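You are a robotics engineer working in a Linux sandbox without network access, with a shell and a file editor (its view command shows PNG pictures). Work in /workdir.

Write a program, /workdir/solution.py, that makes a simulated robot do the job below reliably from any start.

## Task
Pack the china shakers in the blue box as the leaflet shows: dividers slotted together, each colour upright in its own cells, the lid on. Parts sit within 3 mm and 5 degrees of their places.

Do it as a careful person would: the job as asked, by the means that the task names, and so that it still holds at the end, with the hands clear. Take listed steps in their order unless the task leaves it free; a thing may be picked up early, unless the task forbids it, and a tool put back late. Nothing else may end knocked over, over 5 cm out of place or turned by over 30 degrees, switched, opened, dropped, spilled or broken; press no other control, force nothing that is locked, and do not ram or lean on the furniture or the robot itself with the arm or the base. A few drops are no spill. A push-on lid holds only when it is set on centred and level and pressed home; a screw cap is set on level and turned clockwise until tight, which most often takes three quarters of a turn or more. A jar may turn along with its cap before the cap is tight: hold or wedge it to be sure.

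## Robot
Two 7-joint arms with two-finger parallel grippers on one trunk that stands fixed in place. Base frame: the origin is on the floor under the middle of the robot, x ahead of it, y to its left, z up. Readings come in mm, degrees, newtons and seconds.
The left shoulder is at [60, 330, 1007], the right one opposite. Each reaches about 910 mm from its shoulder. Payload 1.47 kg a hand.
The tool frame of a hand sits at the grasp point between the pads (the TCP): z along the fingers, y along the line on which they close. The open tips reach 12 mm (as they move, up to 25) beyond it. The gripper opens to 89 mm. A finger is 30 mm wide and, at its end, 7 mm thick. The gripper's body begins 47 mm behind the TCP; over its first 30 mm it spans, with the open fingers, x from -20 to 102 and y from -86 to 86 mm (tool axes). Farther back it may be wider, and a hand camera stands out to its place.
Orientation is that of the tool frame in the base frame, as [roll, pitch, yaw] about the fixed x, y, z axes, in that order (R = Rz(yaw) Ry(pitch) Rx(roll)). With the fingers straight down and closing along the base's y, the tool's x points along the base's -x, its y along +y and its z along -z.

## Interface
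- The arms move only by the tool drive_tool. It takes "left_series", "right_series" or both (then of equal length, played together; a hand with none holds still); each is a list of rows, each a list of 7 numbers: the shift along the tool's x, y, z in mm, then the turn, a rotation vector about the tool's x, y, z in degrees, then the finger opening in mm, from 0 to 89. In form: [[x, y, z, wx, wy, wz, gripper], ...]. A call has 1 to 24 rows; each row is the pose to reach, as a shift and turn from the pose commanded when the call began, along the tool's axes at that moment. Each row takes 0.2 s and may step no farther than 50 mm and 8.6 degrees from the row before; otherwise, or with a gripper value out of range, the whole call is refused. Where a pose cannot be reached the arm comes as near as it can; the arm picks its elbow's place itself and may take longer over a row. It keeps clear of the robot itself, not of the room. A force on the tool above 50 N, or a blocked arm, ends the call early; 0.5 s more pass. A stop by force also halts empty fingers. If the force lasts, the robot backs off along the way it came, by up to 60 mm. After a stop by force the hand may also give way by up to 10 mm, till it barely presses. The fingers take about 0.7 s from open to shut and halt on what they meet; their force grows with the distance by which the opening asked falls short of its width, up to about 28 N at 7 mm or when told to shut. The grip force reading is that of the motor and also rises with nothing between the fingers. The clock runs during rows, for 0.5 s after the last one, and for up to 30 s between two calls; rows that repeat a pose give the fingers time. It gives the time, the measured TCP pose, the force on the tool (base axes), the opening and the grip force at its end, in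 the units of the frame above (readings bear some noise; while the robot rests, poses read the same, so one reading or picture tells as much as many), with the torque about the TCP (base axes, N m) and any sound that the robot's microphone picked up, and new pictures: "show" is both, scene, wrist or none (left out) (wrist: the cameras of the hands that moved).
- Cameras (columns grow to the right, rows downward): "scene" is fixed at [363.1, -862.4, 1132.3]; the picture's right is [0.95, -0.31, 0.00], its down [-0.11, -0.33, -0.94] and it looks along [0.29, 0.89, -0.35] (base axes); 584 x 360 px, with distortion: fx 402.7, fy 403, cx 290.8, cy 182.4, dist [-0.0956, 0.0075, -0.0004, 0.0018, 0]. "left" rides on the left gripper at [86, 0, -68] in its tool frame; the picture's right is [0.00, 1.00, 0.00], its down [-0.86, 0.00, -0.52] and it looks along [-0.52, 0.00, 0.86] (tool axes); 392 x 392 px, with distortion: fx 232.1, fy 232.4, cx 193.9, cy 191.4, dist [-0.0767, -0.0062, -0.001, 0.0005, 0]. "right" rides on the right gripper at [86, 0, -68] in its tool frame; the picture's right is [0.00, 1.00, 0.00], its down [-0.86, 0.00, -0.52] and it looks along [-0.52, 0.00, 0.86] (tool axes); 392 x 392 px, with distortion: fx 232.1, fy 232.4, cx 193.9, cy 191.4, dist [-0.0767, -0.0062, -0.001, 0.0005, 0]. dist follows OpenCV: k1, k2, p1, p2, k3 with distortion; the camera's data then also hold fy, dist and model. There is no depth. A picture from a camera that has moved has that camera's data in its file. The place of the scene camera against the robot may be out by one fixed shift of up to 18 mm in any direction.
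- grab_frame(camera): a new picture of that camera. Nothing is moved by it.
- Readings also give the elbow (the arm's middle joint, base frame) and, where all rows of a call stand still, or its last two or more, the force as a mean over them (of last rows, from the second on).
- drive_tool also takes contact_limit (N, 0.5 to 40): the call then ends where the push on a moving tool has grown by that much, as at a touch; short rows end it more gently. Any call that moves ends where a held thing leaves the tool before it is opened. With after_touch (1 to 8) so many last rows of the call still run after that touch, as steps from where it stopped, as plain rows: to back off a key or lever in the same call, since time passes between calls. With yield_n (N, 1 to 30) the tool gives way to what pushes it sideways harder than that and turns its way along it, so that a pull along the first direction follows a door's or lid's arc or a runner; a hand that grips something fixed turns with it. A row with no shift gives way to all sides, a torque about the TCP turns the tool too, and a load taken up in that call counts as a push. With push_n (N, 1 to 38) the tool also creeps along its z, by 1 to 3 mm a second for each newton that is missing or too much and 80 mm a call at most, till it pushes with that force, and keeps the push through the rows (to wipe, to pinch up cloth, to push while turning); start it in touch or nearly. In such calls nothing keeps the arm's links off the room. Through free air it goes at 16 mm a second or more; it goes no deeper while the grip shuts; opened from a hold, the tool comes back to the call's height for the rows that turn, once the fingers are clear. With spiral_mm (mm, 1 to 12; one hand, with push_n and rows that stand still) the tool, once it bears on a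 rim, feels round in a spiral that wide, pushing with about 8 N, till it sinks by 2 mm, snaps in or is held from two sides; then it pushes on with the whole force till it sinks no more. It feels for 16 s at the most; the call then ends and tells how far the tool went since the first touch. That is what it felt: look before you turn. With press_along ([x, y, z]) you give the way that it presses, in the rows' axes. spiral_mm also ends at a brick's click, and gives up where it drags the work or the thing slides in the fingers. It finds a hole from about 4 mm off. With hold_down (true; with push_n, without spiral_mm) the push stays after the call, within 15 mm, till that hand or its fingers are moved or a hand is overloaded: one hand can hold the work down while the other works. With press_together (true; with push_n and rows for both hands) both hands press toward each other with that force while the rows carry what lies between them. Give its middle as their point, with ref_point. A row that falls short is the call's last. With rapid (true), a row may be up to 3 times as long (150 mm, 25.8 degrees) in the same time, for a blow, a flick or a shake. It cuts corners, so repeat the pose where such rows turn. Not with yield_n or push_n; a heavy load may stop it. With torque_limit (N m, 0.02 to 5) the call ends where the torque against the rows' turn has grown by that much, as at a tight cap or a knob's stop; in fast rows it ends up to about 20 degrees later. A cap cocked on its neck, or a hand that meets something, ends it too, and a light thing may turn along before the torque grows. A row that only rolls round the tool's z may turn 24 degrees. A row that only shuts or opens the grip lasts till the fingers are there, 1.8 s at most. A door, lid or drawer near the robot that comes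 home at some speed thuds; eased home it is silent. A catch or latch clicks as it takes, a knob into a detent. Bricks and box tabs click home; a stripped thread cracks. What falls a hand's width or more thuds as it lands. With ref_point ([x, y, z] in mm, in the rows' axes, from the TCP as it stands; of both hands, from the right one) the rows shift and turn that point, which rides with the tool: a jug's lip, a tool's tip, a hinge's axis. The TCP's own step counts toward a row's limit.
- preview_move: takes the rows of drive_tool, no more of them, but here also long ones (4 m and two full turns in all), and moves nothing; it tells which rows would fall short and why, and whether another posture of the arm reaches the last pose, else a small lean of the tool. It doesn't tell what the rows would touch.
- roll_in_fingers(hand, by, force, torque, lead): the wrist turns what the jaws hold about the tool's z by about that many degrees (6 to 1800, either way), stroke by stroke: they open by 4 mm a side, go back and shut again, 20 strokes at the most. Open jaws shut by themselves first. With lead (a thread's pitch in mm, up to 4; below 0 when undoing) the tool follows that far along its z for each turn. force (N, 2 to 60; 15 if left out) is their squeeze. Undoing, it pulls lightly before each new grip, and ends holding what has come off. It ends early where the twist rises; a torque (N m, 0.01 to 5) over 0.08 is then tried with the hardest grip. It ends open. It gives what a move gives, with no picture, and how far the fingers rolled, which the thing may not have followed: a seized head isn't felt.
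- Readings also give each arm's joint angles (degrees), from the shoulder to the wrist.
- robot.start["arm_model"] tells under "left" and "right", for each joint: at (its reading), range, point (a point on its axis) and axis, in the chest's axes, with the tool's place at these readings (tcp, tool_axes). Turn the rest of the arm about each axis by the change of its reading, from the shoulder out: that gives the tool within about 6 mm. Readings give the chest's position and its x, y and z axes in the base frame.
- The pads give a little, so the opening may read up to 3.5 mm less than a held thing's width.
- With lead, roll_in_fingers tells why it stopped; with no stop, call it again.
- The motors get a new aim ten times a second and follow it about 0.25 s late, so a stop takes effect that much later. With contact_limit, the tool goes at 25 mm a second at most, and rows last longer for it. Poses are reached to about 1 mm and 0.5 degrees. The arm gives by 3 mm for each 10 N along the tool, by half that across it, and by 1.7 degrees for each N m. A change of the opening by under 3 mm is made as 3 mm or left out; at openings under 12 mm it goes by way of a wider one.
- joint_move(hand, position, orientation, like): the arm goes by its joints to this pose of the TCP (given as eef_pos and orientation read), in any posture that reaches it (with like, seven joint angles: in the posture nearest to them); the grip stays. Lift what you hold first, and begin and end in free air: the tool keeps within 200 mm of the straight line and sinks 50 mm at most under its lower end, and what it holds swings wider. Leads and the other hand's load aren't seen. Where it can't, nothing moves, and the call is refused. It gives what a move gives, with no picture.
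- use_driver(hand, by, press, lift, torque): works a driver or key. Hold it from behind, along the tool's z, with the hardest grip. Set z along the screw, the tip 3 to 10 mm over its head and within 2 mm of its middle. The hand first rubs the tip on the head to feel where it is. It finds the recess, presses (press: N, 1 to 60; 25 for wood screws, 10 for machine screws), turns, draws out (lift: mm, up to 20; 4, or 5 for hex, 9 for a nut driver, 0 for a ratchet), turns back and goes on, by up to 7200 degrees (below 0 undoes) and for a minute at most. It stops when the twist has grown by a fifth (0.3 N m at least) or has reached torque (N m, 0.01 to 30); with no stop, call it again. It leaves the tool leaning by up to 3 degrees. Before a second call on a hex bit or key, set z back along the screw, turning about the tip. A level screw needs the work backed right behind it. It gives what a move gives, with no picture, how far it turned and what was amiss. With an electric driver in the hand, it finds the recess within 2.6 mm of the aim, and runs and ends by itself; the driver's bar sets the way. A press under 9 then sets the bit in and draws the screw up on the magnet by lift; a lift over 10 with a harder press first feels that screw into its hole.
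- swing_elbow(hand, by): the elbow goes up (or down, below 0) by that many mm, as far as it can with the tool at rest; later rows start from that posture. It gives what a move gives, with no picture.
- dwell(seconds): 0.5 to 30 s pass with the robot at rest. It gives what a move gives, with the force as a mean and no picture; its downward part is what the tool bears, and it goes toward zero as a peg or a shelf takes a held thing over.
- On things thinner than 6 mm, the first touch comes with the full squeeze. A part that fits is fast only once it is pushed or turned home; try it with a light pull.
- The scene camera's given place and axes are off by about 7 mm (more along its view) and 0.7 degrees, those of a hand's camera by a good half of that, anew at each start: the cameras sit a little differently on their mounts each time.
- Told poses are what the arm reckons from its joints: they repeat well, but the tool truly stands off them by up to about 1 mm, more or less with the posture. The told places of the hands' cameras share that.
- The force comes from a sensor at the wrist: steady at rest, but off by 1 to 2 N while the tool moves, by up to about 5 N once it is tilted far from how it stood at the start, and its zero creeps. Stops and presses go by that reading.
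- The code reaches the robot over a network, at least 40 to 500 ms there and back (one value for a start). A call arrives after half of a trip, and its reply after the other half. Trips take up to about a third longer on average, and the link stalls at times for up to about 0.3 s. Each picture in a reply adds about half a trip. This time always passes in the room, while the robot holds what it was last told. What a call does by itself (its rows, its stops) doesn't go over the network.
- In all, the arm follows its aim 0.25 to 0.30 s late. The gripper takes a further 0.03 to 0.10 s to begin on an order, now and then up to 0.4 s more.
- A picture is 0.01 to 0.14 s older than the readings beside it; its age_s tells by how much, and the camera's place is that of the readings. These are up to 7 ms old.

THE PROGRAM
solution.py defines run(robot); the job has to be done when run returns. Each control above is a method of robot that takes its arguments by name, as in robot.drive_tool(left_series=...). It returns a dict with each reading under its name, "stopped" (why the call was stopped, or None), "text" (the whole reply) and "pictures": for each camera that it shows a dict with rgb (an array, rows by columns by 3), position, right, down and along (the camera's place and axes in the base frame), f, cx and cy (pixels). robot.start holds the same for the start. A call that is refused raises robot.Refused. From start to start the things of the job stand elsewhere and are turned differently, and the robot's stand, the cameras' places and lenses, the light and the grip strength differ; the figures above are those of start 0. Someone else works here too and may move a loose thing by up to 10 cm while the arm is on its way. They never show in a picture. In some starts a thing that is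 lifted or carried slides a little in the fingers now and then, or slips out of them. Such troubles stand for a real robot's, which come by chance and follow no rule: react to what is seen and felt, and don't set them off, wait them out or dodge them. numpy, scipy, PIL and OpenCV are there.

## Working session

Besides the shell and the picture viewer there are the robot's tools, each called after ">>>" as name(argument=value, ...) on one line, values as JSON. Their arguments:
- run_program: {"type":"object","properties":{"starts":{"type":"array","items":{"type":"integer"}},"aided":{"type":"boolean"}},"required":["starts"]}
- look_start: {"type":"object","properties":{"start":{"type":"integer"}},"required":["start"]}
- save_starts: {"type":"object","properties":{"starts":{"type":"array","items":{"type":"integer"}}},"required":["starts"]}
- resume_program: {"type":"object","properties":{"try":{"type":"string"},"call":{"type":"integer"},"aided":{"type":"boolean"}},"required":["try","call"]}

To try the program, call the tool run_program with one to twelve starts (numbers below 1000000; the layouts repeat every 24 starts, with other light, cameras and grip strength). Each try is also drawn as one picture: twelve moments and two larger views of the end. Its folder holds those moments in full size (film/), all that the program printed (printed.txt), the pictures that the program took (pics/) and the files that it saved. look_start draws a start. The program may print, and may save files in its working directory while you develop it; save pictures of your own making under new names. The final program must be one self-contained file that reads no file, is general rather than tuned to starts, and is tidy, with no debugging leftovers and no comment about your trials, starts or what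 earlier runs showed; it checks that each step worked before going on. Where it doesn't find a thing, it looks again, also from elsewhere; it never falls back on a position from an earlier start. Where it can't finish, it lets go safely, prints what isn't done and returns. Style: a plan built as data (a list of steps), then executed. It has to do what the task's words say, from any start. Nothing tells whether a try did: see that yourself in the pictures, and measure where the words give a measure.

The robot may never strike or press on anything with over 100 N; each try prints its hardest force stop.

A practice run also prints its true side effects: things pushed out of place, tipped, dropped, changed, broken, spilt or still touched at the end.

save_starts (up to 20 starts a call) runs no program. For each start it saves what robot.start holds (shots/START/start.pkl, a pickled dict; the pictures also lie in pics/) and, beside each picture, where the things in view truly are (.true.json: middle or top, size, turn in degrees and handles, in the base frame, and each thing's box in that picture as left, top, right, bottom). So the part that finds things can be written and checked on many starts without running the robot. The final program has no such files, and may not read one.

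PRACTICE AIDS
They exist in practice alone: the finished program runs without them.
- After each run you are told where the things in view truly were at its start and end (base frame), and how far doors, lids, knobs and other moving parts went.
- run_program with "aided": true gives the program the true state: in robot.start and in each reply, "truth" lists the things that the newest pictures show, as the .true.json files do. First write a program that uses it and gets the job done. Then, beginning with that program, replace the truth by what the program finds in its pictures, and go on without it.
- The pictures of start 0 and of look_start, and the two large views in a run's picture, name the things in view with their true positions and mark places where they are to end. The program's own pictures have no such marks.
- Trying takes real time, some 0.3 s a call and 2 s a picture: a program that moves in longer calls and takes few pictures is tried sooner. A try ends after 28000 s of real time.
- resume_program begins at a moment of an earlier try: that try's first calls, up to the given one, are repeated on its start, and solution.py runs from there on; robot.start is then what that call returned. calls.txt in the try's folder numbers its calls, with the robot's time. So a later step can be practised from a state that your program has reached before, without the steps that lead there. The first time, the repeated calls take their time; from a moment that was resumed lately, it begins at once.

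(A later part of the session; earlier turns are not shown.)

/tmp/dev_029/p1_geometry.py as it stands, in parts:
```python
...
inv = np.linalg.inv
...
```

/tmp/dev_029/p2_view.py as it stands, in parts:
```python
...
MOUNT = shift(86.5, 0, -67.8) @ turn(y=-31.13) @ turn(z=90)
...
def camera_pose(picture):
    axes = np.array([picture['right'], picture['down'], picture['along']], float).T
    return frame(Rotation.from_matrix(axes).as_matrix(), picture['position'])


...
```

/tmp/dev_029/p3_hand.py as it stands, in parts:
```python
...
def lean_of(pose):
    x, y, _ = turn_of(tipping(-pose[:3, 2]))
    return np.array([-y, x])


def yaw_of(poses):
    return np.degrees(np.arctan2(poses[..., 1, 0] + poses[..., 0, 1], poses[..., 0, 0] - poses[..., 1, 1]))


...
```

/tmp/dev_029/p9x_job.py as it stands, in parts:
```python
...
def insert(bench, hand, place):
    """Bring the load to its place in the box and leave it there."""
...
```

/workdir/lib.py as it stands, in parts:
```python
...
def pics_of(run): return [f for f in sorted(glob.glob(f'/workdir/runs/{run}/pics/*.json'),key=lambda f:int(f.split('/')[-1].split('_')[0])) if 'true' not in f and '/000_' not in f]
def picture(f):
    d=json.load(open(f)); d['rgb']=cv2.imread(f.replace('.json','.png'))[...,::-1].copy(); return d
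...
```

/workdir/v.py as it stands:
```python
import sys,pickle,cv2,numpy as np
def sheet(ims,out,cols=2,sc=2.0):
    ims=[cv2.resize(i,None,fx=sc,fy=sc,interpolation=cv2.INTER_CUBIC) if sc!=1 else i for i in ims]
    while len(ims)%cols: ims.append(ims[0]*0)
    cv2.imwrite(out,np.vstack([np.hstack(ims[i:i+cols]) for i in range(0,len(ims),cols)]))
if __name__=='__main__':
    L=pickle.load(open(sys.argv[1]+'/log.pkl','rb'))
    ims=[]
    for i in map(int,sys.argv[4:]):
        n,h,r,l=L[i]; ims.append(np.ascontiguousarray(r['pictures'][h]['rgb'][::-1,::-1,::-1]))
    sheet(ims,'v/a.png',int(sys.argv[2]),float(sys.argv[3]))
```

View /workdir/runs/030_start156/film.png

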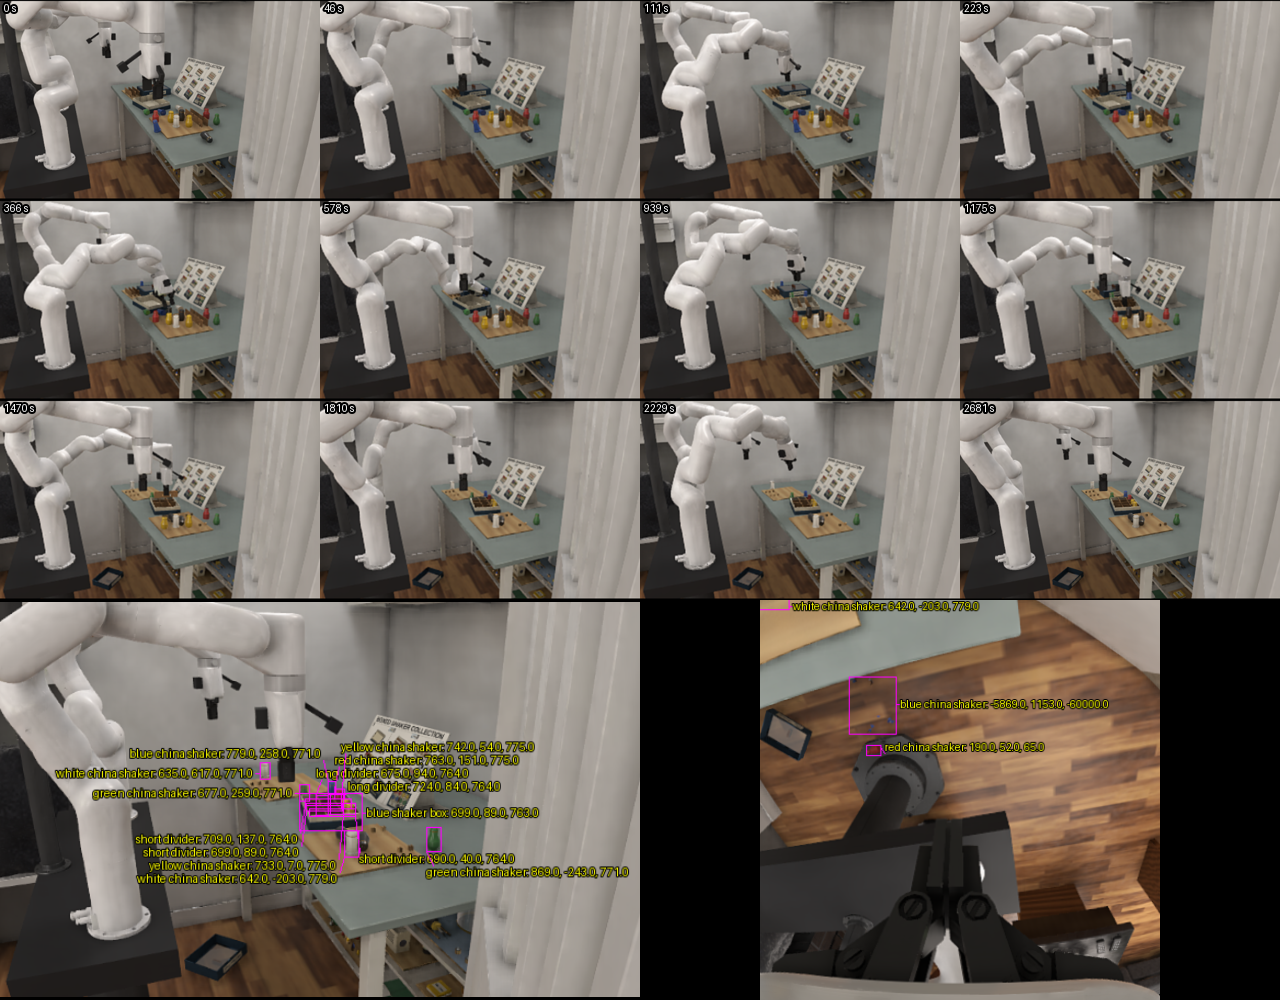

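```bash
cd /workdir/runs/030_start156; awk '$2>1100 && $2<1500' calls.txt | awk '{printf "%s:%s%s ", $1,$2,($4=="drive_tool"?"":" "$4)}' | fold -w 200; echo; ls pics | wc -l; ls pics | sed -n 400,404p; cat pics/$(ls pics | grep json | sed -n 200p); ls film; cat /workdir/dev/p3_hand.py; cat /workdir/dev/z_debug.py
```

```text
463:1101.8 464:1104.4 465:1106.8 466:1109.1 467:1110.1 468:1112.2 469:1116.1 470:1116.3 grab_frame 471:1120.1 472:1120.2 grab_frame 473:1124.0 474:1125.3 swing_elbow 475:1125.4 grab_frame 476:1129.5 4
77:1129.6 grab_frame 478:1133.4 479:1133.5 grab_frame 480:1137.3 481:1137.5 grab_frame 482:1139.7 483:1141.0 484:1141.1 grab_frame 485:1143.3 486:1143.5 grab_frame 487:1146.1 488:1146.3 grab_frame 489
:1147.5 490:1149.3 491:1149.5 grab_frame 492:1152.6 493:1157.5 494:1157.7 grab_frame 495:1160.9 496:1161.0 grab_frame 497:1162.8 498:1162.9 grab_frame 499:1167.5 500:1170.2 501:1172.5 502:1175.2 503:1
176.2 504:1178.3 505:1182.2 506:1182.4 grab_frame 507:1186.2 508:1187.7 swing_elbow 509:1187.9 grab_frame 510:1191.7 511:1191.8 grab_frame 512:1196.4 513:1196.5 grab_frame 514:1200.5 515:1200.6 grab_f
rame 516:1205.2 517:1205.3 grab_frame 518:1207.8 519:1209.1 520:1209.3 grab_frame 521:1211.5 522:1211.6 grab_frame 523:1214.2 524:1214.4 grab_frame 525:1215.8 526:1217.6 527:1217.7 grab_frame 528:1220
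.7 529:1225.3 530:1225.4 grab_frame 531:1228.7 532:1228.9 grab_frame 533:1233.0 534:1233.1 grab_frame 535:1239.1 536:1239.2 grab_frame 537:1240.7 538:1241.8 539:1247.3 540:1249.7 541:1250.8 542:1253.5
 543:1253.6 grab_frame 544:1256.1 545:1259.1 546:1260.7 547:1262.7 548:1267.4 549:1267.6 grab_frame 550:1270.0 551:1270.1 grab_frame 552:1274.3 553:1274.4 grab_frame 554:1280.8 555:1281.9 556:1282.1 g
rab_frame 557:1286.3 558:1288.8 559:1288.9 grab_frame 560:1293.1 561:1293.3 grab_frame 562:1299.2 563:1302.1 564:1302.2 grab_frame 565:1308.0 566:1311.1 567:1311.2 grab_frame 568:1315.0 569:1315.2 gra
b_frame 570:1318.5 571:1318.7 grab_frame 572:1322.4 573:1322.5 grab_frame 574:1325.1 575:1329.8 576:1329.9 grab_frame 577:1356.9 578:1357.0 grab_frame 579:1359.6 580:1363.5 581:1363.6 grab_frame 582:1
392.4 583:1392.5 grab_frame 584:1396.8 585:1400.1 586:1400.3 grab_frame 587:1404.8 588:1405.0 grab_frame 589:1408.7 590:1412.8 591:1412.9 grab_frame 592:1442.0 593:1442.1 grab_frame 594:1446.6 595:144
6.8 grab_frame 596:1450.6 597:1450.7 grab_frame 598:1452.9 599:1454.1 600:1454.3 grab_frame 601:1456.5 602:1456.7 grab_frame 603:1459.3 604:1459.4 grab_frame 605:1460.6 606:1462.3 607:1462.5 grab_fram
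e 608:1465.6 609:1470.2 610:1470.4 grab_frame 611:1473.7 612:1473.8 grab_frame 613:1478.4 614:1481.1 615:1483.3 616:1485.2 617:1486.3 618:1488.4 619:1492.1 620:1492.2 grab_frame 621:1496.0 622:1496.2 
grab_frame 
730
546_left.png
548_left.json
548_left.png
550_left.json
550_left.png
{"position": [780.5, 72.4, 934.0], "right": [-0.2021, -0.9794, -0.006], "down": [-0.8373, 0.1697, 0.5198], "along": [-0.5081, 0.11, -0.8543], "f": 232.1, "cx": 193.9, "cy": 191.4, "fy": 232.4, "dist": [-0.0767, -0.0062, -0.001, 0.0005, 0], "model": "radial", "age_s": 0.05}00_0s.png
01_46s.png
02_111s.png
03_223s.png
04_366s.png
05_578s.png
06_939s.png
07_1175s.png
08_1470s.png
09_1810s.png
10_2229s.png
11_2681s.png


# --------------------------------------------------------------------------
# The hands
# --------------------------------------------------------------------------

FINGERS_DOWN = turn(x=180)
PINCH, WRIST_BEHIND, WRIST_OFFSET, ARM_SPAN = 18.0, 247.0, 76.0, 641.0
MAX_SPIN, MAX_LEAN, MAX_INWARD = 155.0, 61.0, 48.0


def tool_pose(position, yaw, lean=(0, 0)):
    """Fingers down, camera towards `yaw`, then tipped so that they point towards `lean` (x, y degrees)."""
    return shift(*position) @ turn(lean[1], -lean[0]) @ turn(z=yaw) @ FINGERS_DOWN


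def lean_of(pose):
    x, y, _ = turn_of(tipping(-pose[:3, 2]))
    return np.array([-y, x])


def yaw_of(poses):
    return np.degrees(np.arctan2(poses[..., 1, 0] + poses[..., 0, 1], poses[..., 0, 0] - poses[..., 1, 1]))


def drawn_up(pose, distance):
    """The tool's pose farther up, but not moved along the line on which the fingers shut."""
    across = pose[:3, 1]
    return shift(*distance * unit(UP - across * across[2])) @ pose


def tip_depth(gap):
    """How far the finger tips reach beyond the TCP."""
    return np.sqrt(55.0 ** 2 - (gap / 2 - 9) ** 2) - 30


def gripper_parts(gap):
    """The gripper as six-sided bodies in the tool frame: fingers and housing first, then the rest."""
    def body(low, high):
        return np.array([(xs[i], ys[j], z) for i in (0, 1) for j in (0, 1) for xs, ys, z in (low, high)], float)

    g, tip = gap / 2, tip_depth(gap)
    finger = [corners((-15, g, tip - 10), (15, g + 7, tip)),
              corners((-15, g, tip - 46), (15, g + 14, tip - 10)),
              body(((-14, 14), (g + 1, g + 17), tip - 42), ((-14, 14), (min(g + 1, 30), g + 53 - g / 6), tip - 72)),
              corners((-10, 45, tip - 90), (10, g + 53 - g / 6, tip - 72))]
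    housing = body(((-21, 31), (-54, 54), -47), ((-38, 38), (-52, 52), -155))
    return finger + [part * (1, -1, 1) for part in finger] + [housing], [
        corners((72, -16, -103), (112, 16, -66)), corners((-57, -20, -123), (-30, 20, -83)),
        body(((70, 90), (-6, 6), -90), ((30, 50), (-6, 6), -130)), corners((-40, -50, -290), (40, 50, -155))]


@functools.lru_cache(None)
def gripper_skin(gap):
    near, rest = gripper_parts(gap)
    return np.vstack([hull_points(part, 6 if part[:, 2].max() > -30 else 16) for part in near + rest])


class Hand:
    """One arm with its gripper and camera."""

    def __init__(self, robot, side, balance):
        self.robot, self.side, self.balance = robot, side, balance
        start = robot.start
        chest = frame(np.array(start['chest axes']).T, start['chest position'])
        self.shoulder = apply(chest, start['arm_model'][side]['point'][0])
        self.sense = np.sign(start['arm_model'][side]['axis'][0][2])
        self.bias, self.offset, self.fix = np.zeros(3), np.zeros(3), np.eye(4)
        self.read(start)
        self.order = min(self.gap, 89.0)
        self.lens = Lens(start['pictures'][side])
        self.load = self.grip = self.first_grip = self.origin = None

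    def read(self, reply):
        side = self.side
        axes = Rotation.from_euler('xyz', reply[side + '_orientation'], degrees=True).as_matrix()
        self.told = frame(axes, reply[side + '_eef_pos'] + self.bias)
        self.gap = reply[side + '_finger_gap']
        self.force = np.array(reply[side + '_ft_force'])  # dbg
        self.elbow = np.array(reply[side + '_elbow'])
        self.wound_up = abs(reply[side + '_joint angles'][2]) > 55
        self.reply = reply

    @property
    def pose(self):
        return shift(*self.offset) @ self.told

    # The camera

    def open_field(self):
        """Where the gripper does not block the camera's picture."""
        field = np.ones(self.lens.size, np.uint8)

        def paint(body, value):
            pixels = self.lens.project(apply(inv(MOUNT @ self.fix), hull_points(body, 8)))
            cv2.fillConvexPoly(field, cv2.convexHull(pixels[pixels[:, 0] > -999].round().astype(np.int32)), value)

        for part in gripper_parts(np.clip(self.gap, 0, 89))[0]:
            paint(part, 0)
        field = cv2.erode(field, np.ones((9, 9), np.uint8), borderValue=0)
        if self.gap > 2:
            paint(corners((-88, -3.2, 12), (-28, 3.2, 12.1)), 1)
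        return field.astype(np.float32)

    def nudge(self, change):
        """Correct the camera's place on its mount, and the arm's place in the room."""
        self.fix = self.fix @ shift(*change[:3]) @ turn(*change[3:6])
        self.offset = self.offset + change[6:]

    def look(self):
        """Take a picture; from then on the tool's place is reckoned as the camera's is."""
        view = View(self, self.robot.grab_frame(camera=self.side)['pictures'][self.side])
        told = view.told @ inv(MOUNT)
        self.bias, self.told = self.bias + told[:3, 3] - self.told[:3, 3], told
        if self.load:
            self.load.pose = self.pose @ self.grip
        return view

    # Reach

    def over(self, heading, distance, height, spin=0.0, lean=0.0):
        """A pose given from the shoulder, the fingers leaning away from it."""
        position = np.r_[self.shoulder[:2] + polar(heading, distance), TABLE + height]
        return tool_pose(position, heading + spin, polar(heading, lean))

    @property
    def rest(self):
        return self.over(12 * np.sign(self.shoulder[1]), 350, 310)

    def heading(self, poses):
        return bearing(poses[..., :3, 3] - self.shoulder)

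    def wrist(self, poses):
        """Where the wrist's centre is with the arm as little stretched as it can be."""
        axis = poses[..., :3, 2]
        back = poses[..., :3, 3] - WRIST_BEHIND * axis
        home = self.shoulder - back
        return back + WRIST_OFFSET * unit(home - axis * (home * axis).sum(-1, keepdims=True))

    def slack(self, poses):
        """Millimetres of reach to spare."""
        return ARM_SPAN - norm(self.wrist(poses) - self.shoulder, axis=-1)

    def spin(self, poses):
        """The tool's yaw against the arm's own direction: about what the last joint has to turn."""
        return wrap(yaw_of(poses) - self.heading(poses))

    def strain(self, poses):
        """How awkward the poses are for the arm; endless where it cannot take them."""
        slack, spin = self.slack(poses), np.abs(self.spin(poses))
        lean = np.degrees(np.arccos(np.clip(-poses[..., 2, 2], -1, 1)))
        cost = (lean / 15) ** 2 + (spin / 110) ** 4 + np.maximum(12 - slack, 0) / 4
        own_side = -np.sign(self.shoulder[1]) * self.heading(poses) < MAX_INWARD
        in_reach = (slack > -5) & (slack < ARM_SPAN - 230)
        return np.where(own_side & in_reach & (spin < MAX_SPIN) & (lean < MAX_LEAN), cost, np.inf)

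    def leant(self, pose, angle, pivot=PINCH):
        """The pose with the fingers turned away from the shoulder, about a point so far along them."""
        return about(apply(pose, pivot * UP), turn(*polar(self.heading(pose) - 90, angle))) @ pose

    def eased(self, pose, pivot=PINCH):
        """The pose, leant as far as it takes to reach it."""
        poses = (self.leant(pose, angle, pivot) for angle in np.arange(0, 50, 0.5))
        return next((leant for leant in poses if self.slack(leant) > -4), pose)

    def aimed(self, point, spin, distance):
        """A pose from which the camera sees the point."""
        heading = bearing(point - self.shoulder)
        sight = apply(MOUNT, distance * unit(np.array([0, -0.2, 1])))
        leans = sorted(range(-32, 41, 4), key=lambda lean: abs(lean - 12))
        for lean, back in [(lean, 0) for lean in leans] + [(40, back) for back in range(20, 400, 20)]:
            pose = tool_pose((0, 0, 0), heading + spin, polar(heading, lean))
            pose = shift(*-polar(heading, back)) @ shift(*point - apply(pose, sight)) @ pose
            if 10 < self.slack(pose) < ARM_SPAN - 250:
                break
        return pose

    def skin(self, pose, gap):
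        """Points all over the gripper and the wrist."""
        ball = unit(hull_points(corners((-1, -1, -1), (1, 1, 1)), 1))
        return np.vstack([apply(pose, gripper_skin(round(gap))), self.wrist(pose) + 60 * ball])

    # Moving

    def way(self, start, goal, step=48.0):
        """Poses along a straight line, turning the way that the last joint allows."""
        ends = [np.r_[pose[:3, 3], lean_of(pose), self.spin(pose) + self.heading(pose)] for pose in (start, goal)]
        change = ends[1] - ends[0]
        if abs(wrap(change[5])) < 20:
            change[5] = wrap(change[5])
        count = int(np.ceil(max(norm(change[:3]) / step, norm(change[3:]) / min(6.8, step / 2), 1)))
        states = ends[0] + np.outer(np.arange(1, count + 1) / count, change)
        return [tool_pose(state[:3], state[5], state[3:5]) for state in states]

    def route(self, goals, step=48.0):
        """Poses by way of the goals, with a halt at each so that no corner is cut."""
        return [pose for a, b in zip([self.pose, *goals], goals) for pose in self.way(a, b, step) + [b]]

    def rows(self, start, poses):
        steps = [inv(start) @ pose for pose in poses]
        return [[float(value) for value in (*step[:3, 3], *turn_of(step), self.order)] for step in steps]

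    def drive(self, poses, **options):
        """Play the poses; tells why the arm was stopped, if it was."""
        start = self.pose
        while poses:
            count = min(len(poses), 24)
            while count > 1 and max(apart(start, pose)[1] for pose in poses[:count]) > 165:
                count -= 1
            self.read(self.robot.drive_tool(**{self.side + '_series': self.rows(start, poses[:count])}, **options))
            if self.reply['stopped']:
                return self.reply['stopped']
            start, poses = poses[count - 1], poses[count:]
            if poses and (apart(start, self.pose)[0] > 10 or apart(start, self.pose)[1] > 5):
                return 'fell short'
        return None

    def move(self, *goals, step=48.0, **options):
        """Go by way of the goals, and check the arrival."""
        stopped = self.drive(self.route(goals, step), **options)
        if not stopped and apart(self.pose, goals[-1])[0] > 3:
            stopped = self.drive(self.route(goals[-1:], step), **options)
        distance, angle = apart(self.pose, goals[-1])
        if stopped or distance > 6 or angle > 3:
            why = stopped or f'{distance:.0f} mm and {angle:.0f} degrees off'
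            raise Trouble(f'the {self.side} hand did not arrive ({why})')

    def open_to(self, gap):
        self.order = float(gap)
        self.drive([self.pose])

    def raise_elbow(self):
        """Swing the elbow back up if it has wandered to the side."""
        aside = (self.elbow - self.shoulder)[:2] @ polar(self.heading(self.pose) + 90)
        if abs(aside) > 70:
            self.read(self.robot.swing_elbow(hand=self.side, by=100))

    def repose(self, goal):
        """Go to a pose by the joints, into the plain elbow-up posture."""
        like = [self.sense * self.heading(goal), 10, 0, 95, 0, 75, -self.sense * self.spin(goal)]
        angles = Rotation.from_matrix(goal[:3, :3]).as_euler('xyz', degrees=True)
        try:
            self.read(self.robot.joint_move(hand=self.side, position=goal[:3, 3].tolist(), orientation=angles.tolist(),
                                            like=[float(angle) for angle in like]))
        except self.robot.Refused:
            LOG('repose refused')
            self.move(goal)


import pickle, time, traceback
np.set_printoptions(precision=1, suppress=True, linewidth=250)
DBG = dict(out=open('dbg.txt', 'w'), snaps=[], count=0, truth=[], bench=None, t0=time.process_time())
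def xyyaw(T): return np.r_[T[:3, 3], bearing(T[:3, 0])]
def LOG(*a, view=None):
    b = DBG['bench']
    tag = ''
    if view is not None:
        tag = f'#{len(DBG["snaps"])} '
        h = view.hand
        DBG['snaps'].append(dict(label=' '.join(map(str, a[:2])), pic=view.number, side=h.side, fix=h.fix, offset=h.offset, gap=view.gap, shade=np.median(h.balance.votes or [(4.85, 0.06, -0.05)], axis=0),
                                 things=[(t.name, t.pose, bool(t.packed), t is h.load) for t in b.things], truth=view.truth))
    print(tag + ' '.join(' '.join(str(x).split()).replace('[ ', '[').replace(' ]', ']') for x in a), file=DBG['out'], flush=True)
def TRUTH(part):
    c = [t for t in DBG['truth'] or [] if t['name'].startswith(part.name) and ('box' not in t['name']) or part.name == 'box' and 'box' in t['name']]
    if not c: return ''
    t = min(c, key=lambda t: norm(np.array(t['centre']) - part.middle))
    return f"true{np.array(t['centre']) - part.middle} t{t.get('tilt')}" + (f" y{(t['yaw'] - xyyaw(part.pose)[3] + 90) % 180 - 90:.1f}" if part.name not in SHAKERS else '')
_view = View.__init__
def _init(self, hand, picture):
    _view(self, hand, picture); self.number = DBG['count']; self.truth = DBG['truth']
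View.__init__ = _init
_bench = Bench.__init__
def _binit(self, robot):
    DBG['bench'] = self; _bench(self, robot)
Bench.__init__ = _binit
class _Robot:
    def __init__(s, r): s.r = r; s.start = r.start; s.Refused = r.Refused
    def __getattr__(s, n):
        f = getattr(s.r, n)
        def call(**k):
            r = f(**k)
            if n == 'grab_frame': DBG['count'] += 1; DBG['truth'] = r.get('truth')
            for l in r.get('text', '').split('\n'):
                if 'sound' in l.lower() or 'heard' in l.lower(): LOG('SOUND', l[:200])
            return r
        return call
_run = run
def run(robot):
    try:
        _run(_Robot(robot))
    except BaseException:
        LOG(traceback.format_exc()); print(traceback.format_exc()[-400:])
    LOG('j3', np.percentile(np.abs(DBG.get('j3', [0])), [50, 75, 90, 97, 100]))
    LOG('cpu', round(time.process_time() - DBG['t0']))
    pickle.dump(DBG['snaps'], open('snaps.pkl', 'wb'))
def PLACE(part):
    T = DBG['truth'] or []
    c = [t for t in T if t['name'].startswith(part.name) and 'box' not in t['name']]
    b = [t for t in T if t['name'] == 'blue shaker box']
    if not c or not b: return ''
    t = min(c, key=lambda t: norm(np.array(t['centre']) - part.middle))
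    p = apply(inv(shift(*b[0]['centre']) @ turn(z=b[0]['yaw'])), t['centre'])
    odd = {'long divider': (0, .5), 'short divider': (0, 0)}.get(part.name, (.5, 0))
    return f"TRUE{np.r_[p[:2] - (np.round(p[:2] / 49 - odd) + odd) * 49, p[2] + 19 - part.shape.middle[2]]} t{t.get('tilt')}"
```

```bash
cd /workdir; cat > /tmp/a1.py <<'E'
import sys; sys.path.insert(0,'/workdir')
from lib import *
run='030_start156'
P=pics_of(run)
print(len(P))
calls=[l.split() for l in open(f'runs/{run}/calls.txt')]
G=[c for c in calls if c[3]=='grab_frame']
print(len(G))
ims=[]
for c,p in zip(G,P):
    if 490<int(c[0])<582:
        d=picture(p); T=camera_pose(d)@inv(MOUNT)
        print(c[0],c[1],p.split('/')[-1],T[:3,3].round(),round(float(yaw_of(T))),lean_of(T).round())
        if 520<int(c[0])<570:
            a=cv2.imread(p.replace('.json','.png')); cv2.putText(a,c[0]+' '+p.split('_')[-1][0],(3,20),0,.7,(0,255,255),2); ims.append(cv2.resize(a,(300,300)))
sheet(ims,'v/a.png',5,1)
E
python3 /tmp/a1.py
```

```text
362
362
491 1149.5 543_left.json [583. 442. 799.] 95 [-0. -0.]
494 1157.7 546_left.json [696.  90. 866.] -12 [-0.  0.]
496 1161.0 548_left.json [697.  90. 829.] -12 [ 0. -0.]
498 1162.9 550_left.json [697.  90. 831.] -12 [ 0. -0.]
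506 1182.4 559_left.json [664. 104. 931.] 70 [11. -4.]
509 1187.9 562_left.json [663. 103. 933.] -21 [11. -4.]
511 1191.8 564_left.json [663. 102. 932.] -111 [11. -4.]
513 1196.5 566_left.json [579. 437. 934.] -79 [12.  2.]
515 1200.6 568_left.json [579. 437. 935.] 12 [12.  2.]
517 1205.3 570_left.json [577. 439. 935.] 102 [12.  3.]
520 1209.3 573_left.json [609. 443. 844.] 95 [6. 1.]
522 1211.6 575_left.json [610. 444. 814.] 95 [6. 1.]
524 1214.4 577_left.json [609. 443. 785.] 95 [6. 1.]
527 1217.7 580_left.json [607. 443. 798.] 95 [6. 1.]
530 1225.4 583_left.json [689.  43. 868.] -11 [ 1. -0.]
532 1228.9 585_left.json [ 677.  105. 1004.] -8 [11. -4.]
534 1233.1 587_left.json [ 668.  127. 1001.] 49 [11. -4.]
536 1239.2 590_left.json [ 650.   82. 1002.] -90 [11. -4.]
543 1253.6 597_left.json [605. 442. 825.] 95 [6. 1.]
549 1267.6 603_left.json [ 626.  210. 1029.] -12 [19. -4.]
551 1270.1 605_left.json [ 626.  451. 1027.] 12 [20.  4.]
553 1274.4 607_left.json [ 595.  -57. 1028.] -36 [ 16. -11.]
556 1282.1 610_left.json [ 470.  418. 1027.] 112 [5. 1.]
559 1288.9 613_right.json [ 707. -193. 1029.] 12 [5. 1.]
561 1293.3 615_right.json [ 628. -210. 1029.] -88 [20.  4.]
564 1302.2 618_right.json [ 530.   11. 1028.] 136 [28. 20.]
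567 1311.2 622_left.json [ 718.  331. 1029.] 0 [20. -0.]
569 1315.2 624_left.json [ 548.  435. 1027.] -88 [20.  4.]
571 1318.7 626_left.json [ 662.   62. 1029.] -24 [18. -8.]
573 1322.5 628_left.json [ 705.  466. 1027.] 12 [5. 1.]
576 1329.9 631_right.json [ 551. -225. 1028.] 112 [34.  7.]
578 1357.0 633_right.json [ 629. -210. 1029.] 12 [35.  7.]
581 1363.6 636_left.json [ 704.  468. 1026.] 112 [5. 1.]
```

View /workdir/v/a.png

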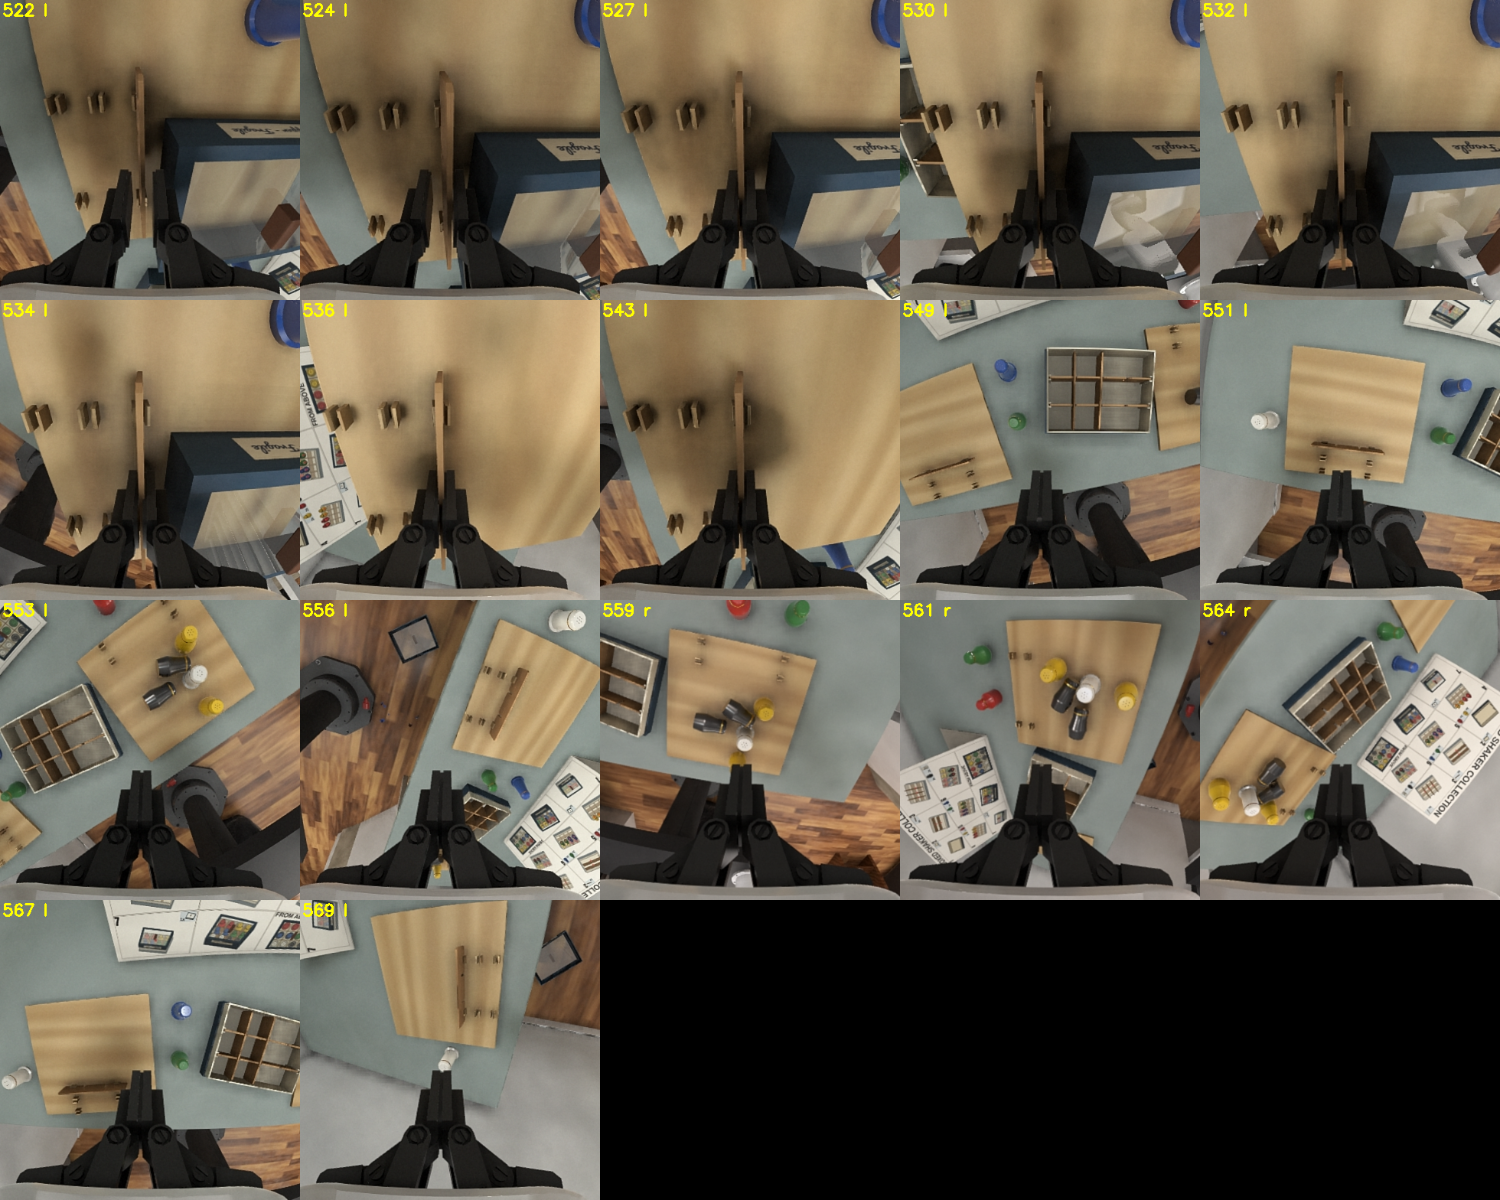

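```bash
cd /workdir; grep -h "^clasp.*divider" runs/02[5-7]_start*/dbg.txt | sed 's/\[/ /g;s/\]/ /g' | awk '{l=sqrt($10*$10+$11*$11); printf "%s lean %.0f\n",$3,l}' | sort | uniq -c; grep -h "^clasp.*short divider" runs/02[67]_start84/dbg.txt; cat dev/p6_shapes.py | sed -n 1,80p
cat > solution.py <<'E'
import numpy as np
from scipy.spatial.transform import Rotation
GIVE=6
def run(robot):
    def rep(tag,r):
        print(tag, np.round(r['left_eef_pos'],1), np.round(r['left_orientation'],1), 'F',r['left_ft_force'],'T',r['left_wrist_torque'],'gap',r['left_finger_gap'],r['stopped'])
    def d(rows,**k): return robot.drive_tool(left_series=[[float(x) for x in r] for r in rows],**k)
    rep('open',robot.dwell(seconds=0.5))
    rep('open',robot.dwell(seconds=0.5))
    rep('shut',d([[0,0,0,0,0,0,0]]))
    rep('shut',robot.dwell(seconds=0.5))
    rep('lift',d([[0,0,-3.5*k,0,0,0,0] for k in (1,2,3,4,4)]))
    rep('lift',robot.dwell(seconds=0.5))
    rep('lift',robot.grab_frame(camera='left'))
    rep('lift2',d([[0,0,-3.5*k,0,0,0,0] for k in (1,2,3,4,4)]))
    rep('lift2',robot.dwell(seconds=0.5))
    robot.grab_frame(camera='left')
    rep('down',d([[0,0,3.5*k,0,0,0,0] for k in (1,2,3,4,5,6,7,8,8)]))
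    rep('open',d([[0,0,0,0,0,0,14]]))
    rep('open',robot.dwell(seconds=0.5))
    robot.grab_frame(camera='left')
E
```

```text
      3 long lean 0
      1 long lean 10
      5 long lean 11
      5 long lean 12
      3 long lean 13
      6 long lean 16
      1 long lean 20
      9 long lean 8
      5 long lean 9
     48 short lean 0
      5 short lean 1
      2 short lean 2
      1 short lean 4
      1 short lean 8
clasp left short divider [555.2 439.6 766.2] 0 lean [0. -0.] spin 82 cost 11.5 932.6
clasp left short divider [584.3 442.1 766.3] 0 lean [-0. -0.] spin 83 cost 12.1 1009.4
clasp left short divider [613.8 444.7 766.7] 0 lean [3.9 0.8] spin 83 cost 20.4 1082.1


# --------------------------------------------------------------------------
# The parts: each has its origin under its middle, x along its length and z up
# --------------------------------------------------------------------------

FLOOR, RIM, LEDGE, BOARD, PITCH = 4.0, 46.0, 26.0, 8.0, 49.0
LID_TOP, TAB_TOP = 46.7, 66.2


def slab(x, y, bottom, top):
    return (-x, -y, bottom), (x, y, top)


def walls(x, y, thickness, bottom, top):
    return [((-x, -y, bottom), (thickness - x, y, top)), ((x - thickness, -y, bottom), (x, y, top)),
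            ((-x, -y, bottom), (x, thickness - y, top)), ((-x, y - thickness, bottom), (x, y, top))]


def box_shape():
    edges = face_edges(*slab(101.05, 77.05, 0, RIM), 2, 1, 'rim', silhouette=False)
    edges += face_edges(*slab(97.85, 73.85, 0, RIM), 2, 1, 'rim', silhouette=False, hole=True)
    edges += block_edges(*slab(104.7, 80.7, 0, LEDGE), 'navy')
    return Blocks(walls(101, 77, 3, 0, RIM) + walls(104.7, 80.7, 6, 0, LEDGE) + [slab(101, 77, 0, FLOOR)], edges)


def divider_shape(length, top_slots=()):
    """A strip of card; its crest is broken by the slots, and bevelled at them and at the ends."""
    x, y, z = np.eye(3)
    half = length / 2
    cuts = [(-half, 3)] + [(slot + side * 1.9, 2) for slot in top_slots for side in (-1, 1)] + [(half, 3)]
    blocks, edges = [slab(half, 1.5, 3, 37), slab(half - 3, 1.5, 0, 37)], []

    def across(point):
        return point - y, point + y

    for (start, first), (end, last) in zip(cuts[::2], cuts[1::2]):
        blocks.append(((start + first, -1.5, 36), (end - last, 1.5, 40)))
        for side in (-y, y):
            ends = [1.5 * side + 40 * z + x * along for along in (start + 3, end - 3)]
            edges += [(*ends, -side, z, side, 'top'), (*ends, -side, z, -side, 'crest')]
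        for along, bevel, out in ((start, first, -x), (end, last, x)):
            corner, slope, kind = along * x + 40 * z, unit(z + out), 'top' if abs(along) == half else 'crest'
            upper, lower = across(corner - bevel * out), across(corner - bevel * z)
            edges += [(*upper, -out, z, slope, kind), (*upper, -out, out - z, 0 * x, 'crest'),
                      (*lower, z - out, slope, out, kind), (*lower, z - out, out, out - z, 'crest')]
    for out in (-x, x):
        edges.append((*across(half * out + 3 * z), z - out, out + 0.1 * z, 0 * x, 'top'))
    for side in (-y, y):
        edges.append((1.5 * side - x * (half - 3), 1.5 * side + x * (half - 3), z, side, -z, 'card'))
        for end in (-x, x):
            ends = [1.5 * side + half * end + z * height for height in (3, 37)]
            edges += [(*ends, -end, side, end, 'card'), (*ends, -side, end, side, 'card')]
    return Blocks(blocks, edges, 3.0)


def lid_shape():
    tab = slab(6.3, 21.2, LID_TOP, TAB_TOP)
    edges = block_edges(*slab(105, 81, 0, LID_TOP), 'navy') + block_edges(*tab, 'tab')
    edges += face_edges(*slab(92.85, 68.85, 0, LID_TOP), 2, 1, 'navy', silhouette=False, hole=True)
    return Blocks(walls(105, 81, 12, LID_TOP - 2, LID_TOP) + walls(105, 81, 3, 0, LID_TOP) + [tab], edges,
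                  clear=[slab(105, 81, 0, LID_TOP)])


LEAFLET = Blocks([((-212, 0, -150), (212, 306, 0))], face_edges((-212, 0, 0), (212, 306, 0), 2, 1, 'white', False), 8.0)
PLANK = Blocks([slab(133.3, 129.4, 0, BOARD)], block_edges(*slab(133.3, 129.4, 0, BOARD), 'top'), 8.0)
BOX = box_shape()
LID = lid_shape()
CREASES = {'red': [33.5], 'yellow': [26.5], 'green': [25]}
DIVIDERS = {'long divider': divider_shape(194, (-PITCH, 0, PITCH)), 'short divider': divider_shape(146)}
SHAKERS = {name: Turned(name, profile, 53.0, CREASES.get(name, ())) for name, profile in {
    'red': [(0, 18.3), (33.5, 18.7), (42, 11.5), (53, 11.9), (58.5, 11.5), (62, 9)],
    'yellow': [(0, 15.3), (8, 18.6), (26.5, 18.7), (44, 12.7), (53, 13.7), (59, 12.8), (62, 10.4)],
    'blue': [(0, 18.7), (5.3, 18.9), (7.2, 14.8), (48, 11.6), (53, 11.8), (58.3, 11.5), (62, 9)],
    'green': [(0, 12), (12, 18.2), (25, 17.8), (43, 10.2), (53, 11), (58.5, 10.5), (62, 8)],
    'white': [(0, 18.5), (5.2, 19), (7.2, 15.1), (53, 14.8), (58.5, 14.2), (62, 12)],
    'black': [(0, 16.2), (19, 19.4), (43.5, 15.2), (53, 15.7), (58.5, 15.2), (62, 12.4)]}.items()}
SHAPES = {'leaflet': LEAFLET, 'board': PLANK, 'box': BOX, 'lid': LID, **DIVIDERS, **SHAKERS}
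```

>>> resume_program(try="030_start156", call=524, aided=true)

```text
start 156: the program crashed; ended at 1223 s after 7 calls; force stops 0; side effects: sh short2 is still touched; picture: runs/031_start156/film.png
truly, at the start (base frame, mm): blue shaker box middle [632.0, 154.0, 763.0], turned -77.0 degrees; long divider middle [765.0, -170.0, 768.0], turned -90.0 degrees; long divider middle [798.0, -170.0, 768.0], turned -90.0 degrees; short divider middle [554.0, 439.0, 768.0], turned -85.0 degrees; short divider middle [584.0, 441.0, 768.0], turned -85.0 degrees; short divider middle [614.0, 444.0, 768.0], turned -85.0 degrees; red china shaker middle [862.0, -149.0, 771.0], turned 94.0 degrees; red china shaker middle [569.0, -98.0, 779.0], turned -15.0 degrees; yellow china shaker middle [707.0, -227.0, 779.0], turned 4.0 degrees; yellow china shaker middle [644.0, -137.0, 779.0], turned -90.0 degrees; blue china shaker middle [530.0, -209.0, 775.0], turned -28.0 degrees; blue china shaker middle [642.0, 8.0, 755.0], turned -167.0 degrees; green china shaker middle [557.0, 38.0, 756.0], turned -169.0 degrees; green china shaker middle [869.0, -243.0, 771.0], turned 14.0 degrees; white china shaker middle [769.0, 21.0, 757.0], turned -158.0 degrees; white china shaker middle [644.0, -203.0, 779.0], turned -90.0 degrees
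truly, at the end (base frame, mm): blue shaker box middle [699.0, 89.0, 763.0], turned -102.0 degrees; long divider middle [724.0, 84.0, 764.0], turned -102.0 degrees; long divider middle [675.0, 94.0, 764.0], turned -102.0 degrees; short divider middle [709.0, 137.0, 764.0], turned 168.0 degrees; short divider middle [699.0, 89.0, 764.0], turned 168.0 degrees; short divider middle [610.0, 444.0, 781.0], turned -85.0 degrees; red china shaker middle [862.0, -149.0, 771.0], turned 94.0 degrees; red china shaker middle [567.0, -98.0, 779.0], turned -15.0 degrees; yellow china shaker middle [706.0, -227.0, 779.0], turned 4.0 degrees; yellow china shaker middle [579.0, -199.0, 779.0], turned -92.0 degrees; blue china shaker middle [697.0, 559.0, 791.0], turned -57.0 degrees; blue china shaker middle [779.0, 258.0, 771.0], turned 60.0 degrees; green china shaker middle [677.0, 259.0, 771.0], turned 64.0 degrees; green china shaker middle [869.0, -243.0, 771.0], turned 14.0 degrees; white china shaker middle [642.0, -203.0, 779.0], turned -90.0 degrees; black china shaker middle [707.0, -137.0, 779.0], turned -90.0 degrees
open [608.5 441.8 785.2] [173.8  -0.6  94.9] F [0.0, 0.4, 1.2] T [-0.06, 0.02, -0.01] gap 13.9 None
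open [608.5 441.8 785.2] [173.8  -0.6  94.9] F [0.1, 0.3, 1.2] T [-0.05, 0.02, -0.01] gap 13.9 None
shut [608.6 441.8 785.3] [174.1  -0.6  94.9] F [1.3, 0.3, 1.7] T [0.0, 0.24, 0.02] gap 3.1 None
shut [608.6 441.8 785.3] [174.2  -0.6  94.9] F [1.5, 0.3, 1.7] T [0.07, 0.27, 0.06] gap 3.1 None
lift [607.4 441.8 798.3] [174.   -0.6  94.9] F [0.6, 0.1, -5.1] T [-0.05, 0.52, -0.01] gap 3.6 None
lift [607.  441.7 798.2] [174.   -0.6  94.8] F [0.5, 0.1, -4.9] T [-0.05, 0.51, -0.01] gap 3.6 None
Traceback (most recent call last):
  File "solution.py", line 14, in run
    rep('lift',robot.grab_frame(camera='left'))
    ~~~^^^^^^^^^^^^^^^^^^^^^^^^^^^^^^^^^^^^^^^^
  File "solution.py", line 6, in rep
    print(tag, np.round(r['left_eef_pos'],1), np.round(r['left_orientation'],1), 'F',r['left_ft_force'],'T',r['left_wrist_torque'],'gap',r['left_finger_gap'],r['stopped'])
                        ~^^^^^^^^^^^^^^^^
KeyError: 'left_eef_pos'
```

```bash
cd /workdir; cat > /tmp/probe.py <<'E'
import numpy as np
BACK=@@
def run(robot):
    def rep(tag,r):
        print(tag, np.round(r['left_eef_pos'],1), np.round(r['left_orientation'],1), 'F',r['left_ft_force'],'T',r['left_wrist_torque'],'gap',r['left_finger_gap'],r['stopped'])
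    def d(rows,**k): return robot.drive_tool(left_series=[[float(x) for x in r] for r in rows],**k)
    rep('turn',d([[0,0,0,BACK*k/3,0,0,14] for k in (1,2,3,3)],ref_point=[0,0,37]))
    rep('shut',d([[0,0,0,0,0,0,0]]))
    for n in range(3):
        rep('lift',d([[0,0,-3.5*k,0,0,0,0] for k in (1,2,2)]))
E
sed 's/@@/6.2/' /tmp/probe.py > solution.py
```

```text
(no output)
```

>>> resume_program(try="030_start156", call=524, aided=true)

```text
start 156: the program ran to its end; ended at 1221 s after 5 calls; force stops 0; side effects: sh short2 is still touched; picture: runs/032_start156/film.png
truly, at the start (base frame, mm): blue shaker box middle [632.0, 154.0, 763.0], turned -77.0 degrees; long divider middle [765.0, -170.0, 768.0], turned -90.0 degrees; long divider middle [798.0, -170.0, 768.0], turned -90.0 degrees; short divider middle [554.0, 439.0, 768.0], turned -85.0 degrees; short divider middle [584.0, 441.0, 768.0], turned -85.0 degrees; short divider middle [614.0, 444.0, 768.0], turned -85.0 degrees; red china shaker middle [862.0, -149.0, 771.0], turned 94.0 degrees; red china shaker middle [569.0, -98.0, 779.0], turned -15.0 degrees; yellow china shaker middle [707.0, -227.0, 779.0], turned 4.0 degrees; yellow china shaker middle [644.0, -137.0, 779.0], turned -90.0 degrees; blue china shaker middle [530.0, -209.0, 775.0], turned -28.0 degrees; blue china shaker middle [642.0, 8.0, 755.0], turned -167.0 degrees; green china shaker middle [557.0, 38.0, 756.0], turned -169.0 degrees; green china shaker middle [869.0, -243.0, 771.0], turned 14.0 degrees; white china shaker middle [769.0, 21.0, 757.0], turned -158.0 degrees; white china shaker middle [644.0, -203.0, 779.0], turned -90.0 degrees
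truly, at the end (base frame, mm): blue shaker box middle [699.0, 89.0, 763.0], turned -102.0 degrees; long divider middle [724.0, 84.0, 764.0], turned -102.0 degrees; long divider middle [675.0, 94.0, 764.0], turned -102.0 degrees; short divider middle [709.0, 137.0, 764.0], turned 168.0 degrees; short divider middle [699.0, 89.0, 764.0], turned 168.0 degrees; short divider middle [614.0, 444.0, 789.0], turned -85.0 degrees; red china shaker middle [862.0, -149.0, 771.0], turned 94.0 degrees; red china shaker middle [567.0, -98.0, 779.0], turned -15.0 degrees; yellow china shaker middle [706.0, -227.0, 779.0], turned 4.0 degrees; yellow china shaker middle [579.0, -199.0, 779.0], turned -92.0 degrees; blue china shaker middle [699.0, 559.0, 779.0], turned -57.0 degrees; blue china shaker middle [779.0, 258.0, 771.0], turned 60.0 degrees; green china shaker middle [677.0, 259.0, 771.0], turned 64.0 degrees; green china shaker middle [869.0, -243.0, 771.0], turned 14.0 degrees; white china shaker middle [635.0, 617.0, 771.0], turned 54.0 degrees; white china shaker middle [642.0, -203.0, 779.0], turned -90.0 degrees
turn [613.6 442.5 785.8] [-179.9   -0.6   95. ] F [0.4, 0.5, 0.5] T [-0.08, 0.06, 0.0] gap 13.9 None
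shut [613.5 442.5 785.6] [-179.9   -0.6   95. ] F [0.5, 0.5, 0.6] T [-0.07, 0.07, -0.01] gap 2.9 None
lift [613.4 442.3 792. ] [-179.9   -0.6   95. ] F [0.5, 0.4, 0.6] T [-0.06, 0.07, -0.01] gap 2.9 None
lift [613.6 442.3 798.9] [-179.9   -0.6   95. ] F [0.2, 0.7, 0.7] T [-0.11, 0.02, -0.01] gap 2.9 None
lift [612.7 442.  805.8] [-179.9   -0.6   95. ] F [0.3, 0.4, 0.2] T [-0.06, 0.05, -0.01] gap 2.9 None
```

```bash
cd /workdir; sed 's/@@/3.2/' /tmp/probe.py > solution.py
```

```text
(no output)
```

>>> resume_program(try="030_start156", call=524, aided=true)

```text
start 156: the program ran to its end; ended at 1221 s after 5 calls; force stops 0; side effects: sh short2 is still touched; picture: runs/033_start156/film.png
truly, at the start (base frame, mm): blue shaker box middle [632.0, 154.0, 763.0], turned -77.0 degrees; long divider middle [765.0, -170.0, 768.0], turned -90.0 degrees; long divider middle [798.0, -170.0, 768.0], turned -90.0 degrees; short divider middle [554.0, 439.0, 768.0], turned -85.0 degrees; short divider middle [584.0, 441.0, 768.0], turned -85.0 degrees; short divider middle [614.0, 444.0, 768.0], turned -85.0 degrees; red china shaker middle [862.0, -149.0, 771.0], turned 94.0 degrees; red china shaker middle [569.0, -98.0, 779.0], turned -15.0 degrees; yellow china shaker middle [707.0, -227.0, 779.0], turned 4.0 degrees; yellow china shaker middle [644.0, -137.0, 779.0], turned -90.0 degrees; blue china shaker middle [530.0, -209.0, 775.0], turned -28.0 degrees; blue china shaker middle [642.0, 8.0, 755.0], turned -167.0 degrees; green china shaker middle [557.0, 38.0, 756.0], turned -169.0 degrees; green china shaker middle [869.0, -243.0, 771.0], turned 14.0 degrees; white china shaker middle [769.0, 21.0, 757.0], turned -158.0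 degrees; white china shaker middle [644.0, -203.0, 779.0], turned -90.0 degrees
truly, at the end (base frame, mm): blue shaker box middle [699.0, 89.0, 763.0], turned -102.0 degrees; long divider middle [724.0, 84.0, 764.0], turned -102.0 degrees; long divider middle [675.0, 94.0, 764.0], turned -102.0 degrees; short divider middle [709.0, 137.0, 764.0], turned 168.0 degrees; short divider middle [699.0, 89.0, 764.0], turned 168.0 degrees; short divider middle [612.0, 443.0, 789.0], turned -85.0 degrees; red china shaker middle [862.0, -149.0, 771.0], turned 94.0 degrees; red china shaker middle [567.0, -98.0, 779.0], turned -15.0 degrees; yellow china shaker middle [706.0, -227.0, 779.0], turned 4.0 degrees; yellow china shaker middle [579.0, -199.0, 779.0], turned -92.0 degrees; blue china shaker middle [699.0, 559.0, 779.0], turned -57.0 degrees; blue china shaker middle [779.0, 258.0, 771.0], turned 60.0 degrees; green china shaker middle [677.0, 259.0, 771.0], turned 64.0 degrees; green china shaker middle [869.0, -243.0, 771.0], turned 14.0 degrees; white china shaker middle [635.0, 617.0, 771.0], turned 54.0 degrees; white china shaker middle [642.0, -203.0, 779.0], turned -90.0 degrees
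turn [610.9 442.6 784.9] [177.2  -0.6  94.8] F [0.4, 0.5, 0.8] T [-0.07, 0.06, -0.01] gap 13.9 None
shut [610.9 442.6 784.9] [177.2  -0.7  94.8] F [0.5, 0.3, 0.9] T [-0.06, 0.07, 0.0] gap 2.9 None
lift [610.6 442.3 791.3] [177.2  -0.6  94.8] F [0.4, 0.3, 0.7] T [-0.04, 0.07, -0.01] gap 2.9 None
lift [610.7 442.2 798.9] [177.1  -0.6  94.8] F [0.2, 0.7, 0.7] T [-0.1, 0.03, -0.01] gap 2.9 None
lift [610.1 442.  805.8] [177.2  -0.6  94.8] F [0.2, 0.4, 0.3] T [-0.07, 0.03, -0.01] gap 2.9 None
```

```bash
cd /workdir; sed 's/@@/1.7/' /tmp/probe.py > solution.py
```

```text
(no output)
```

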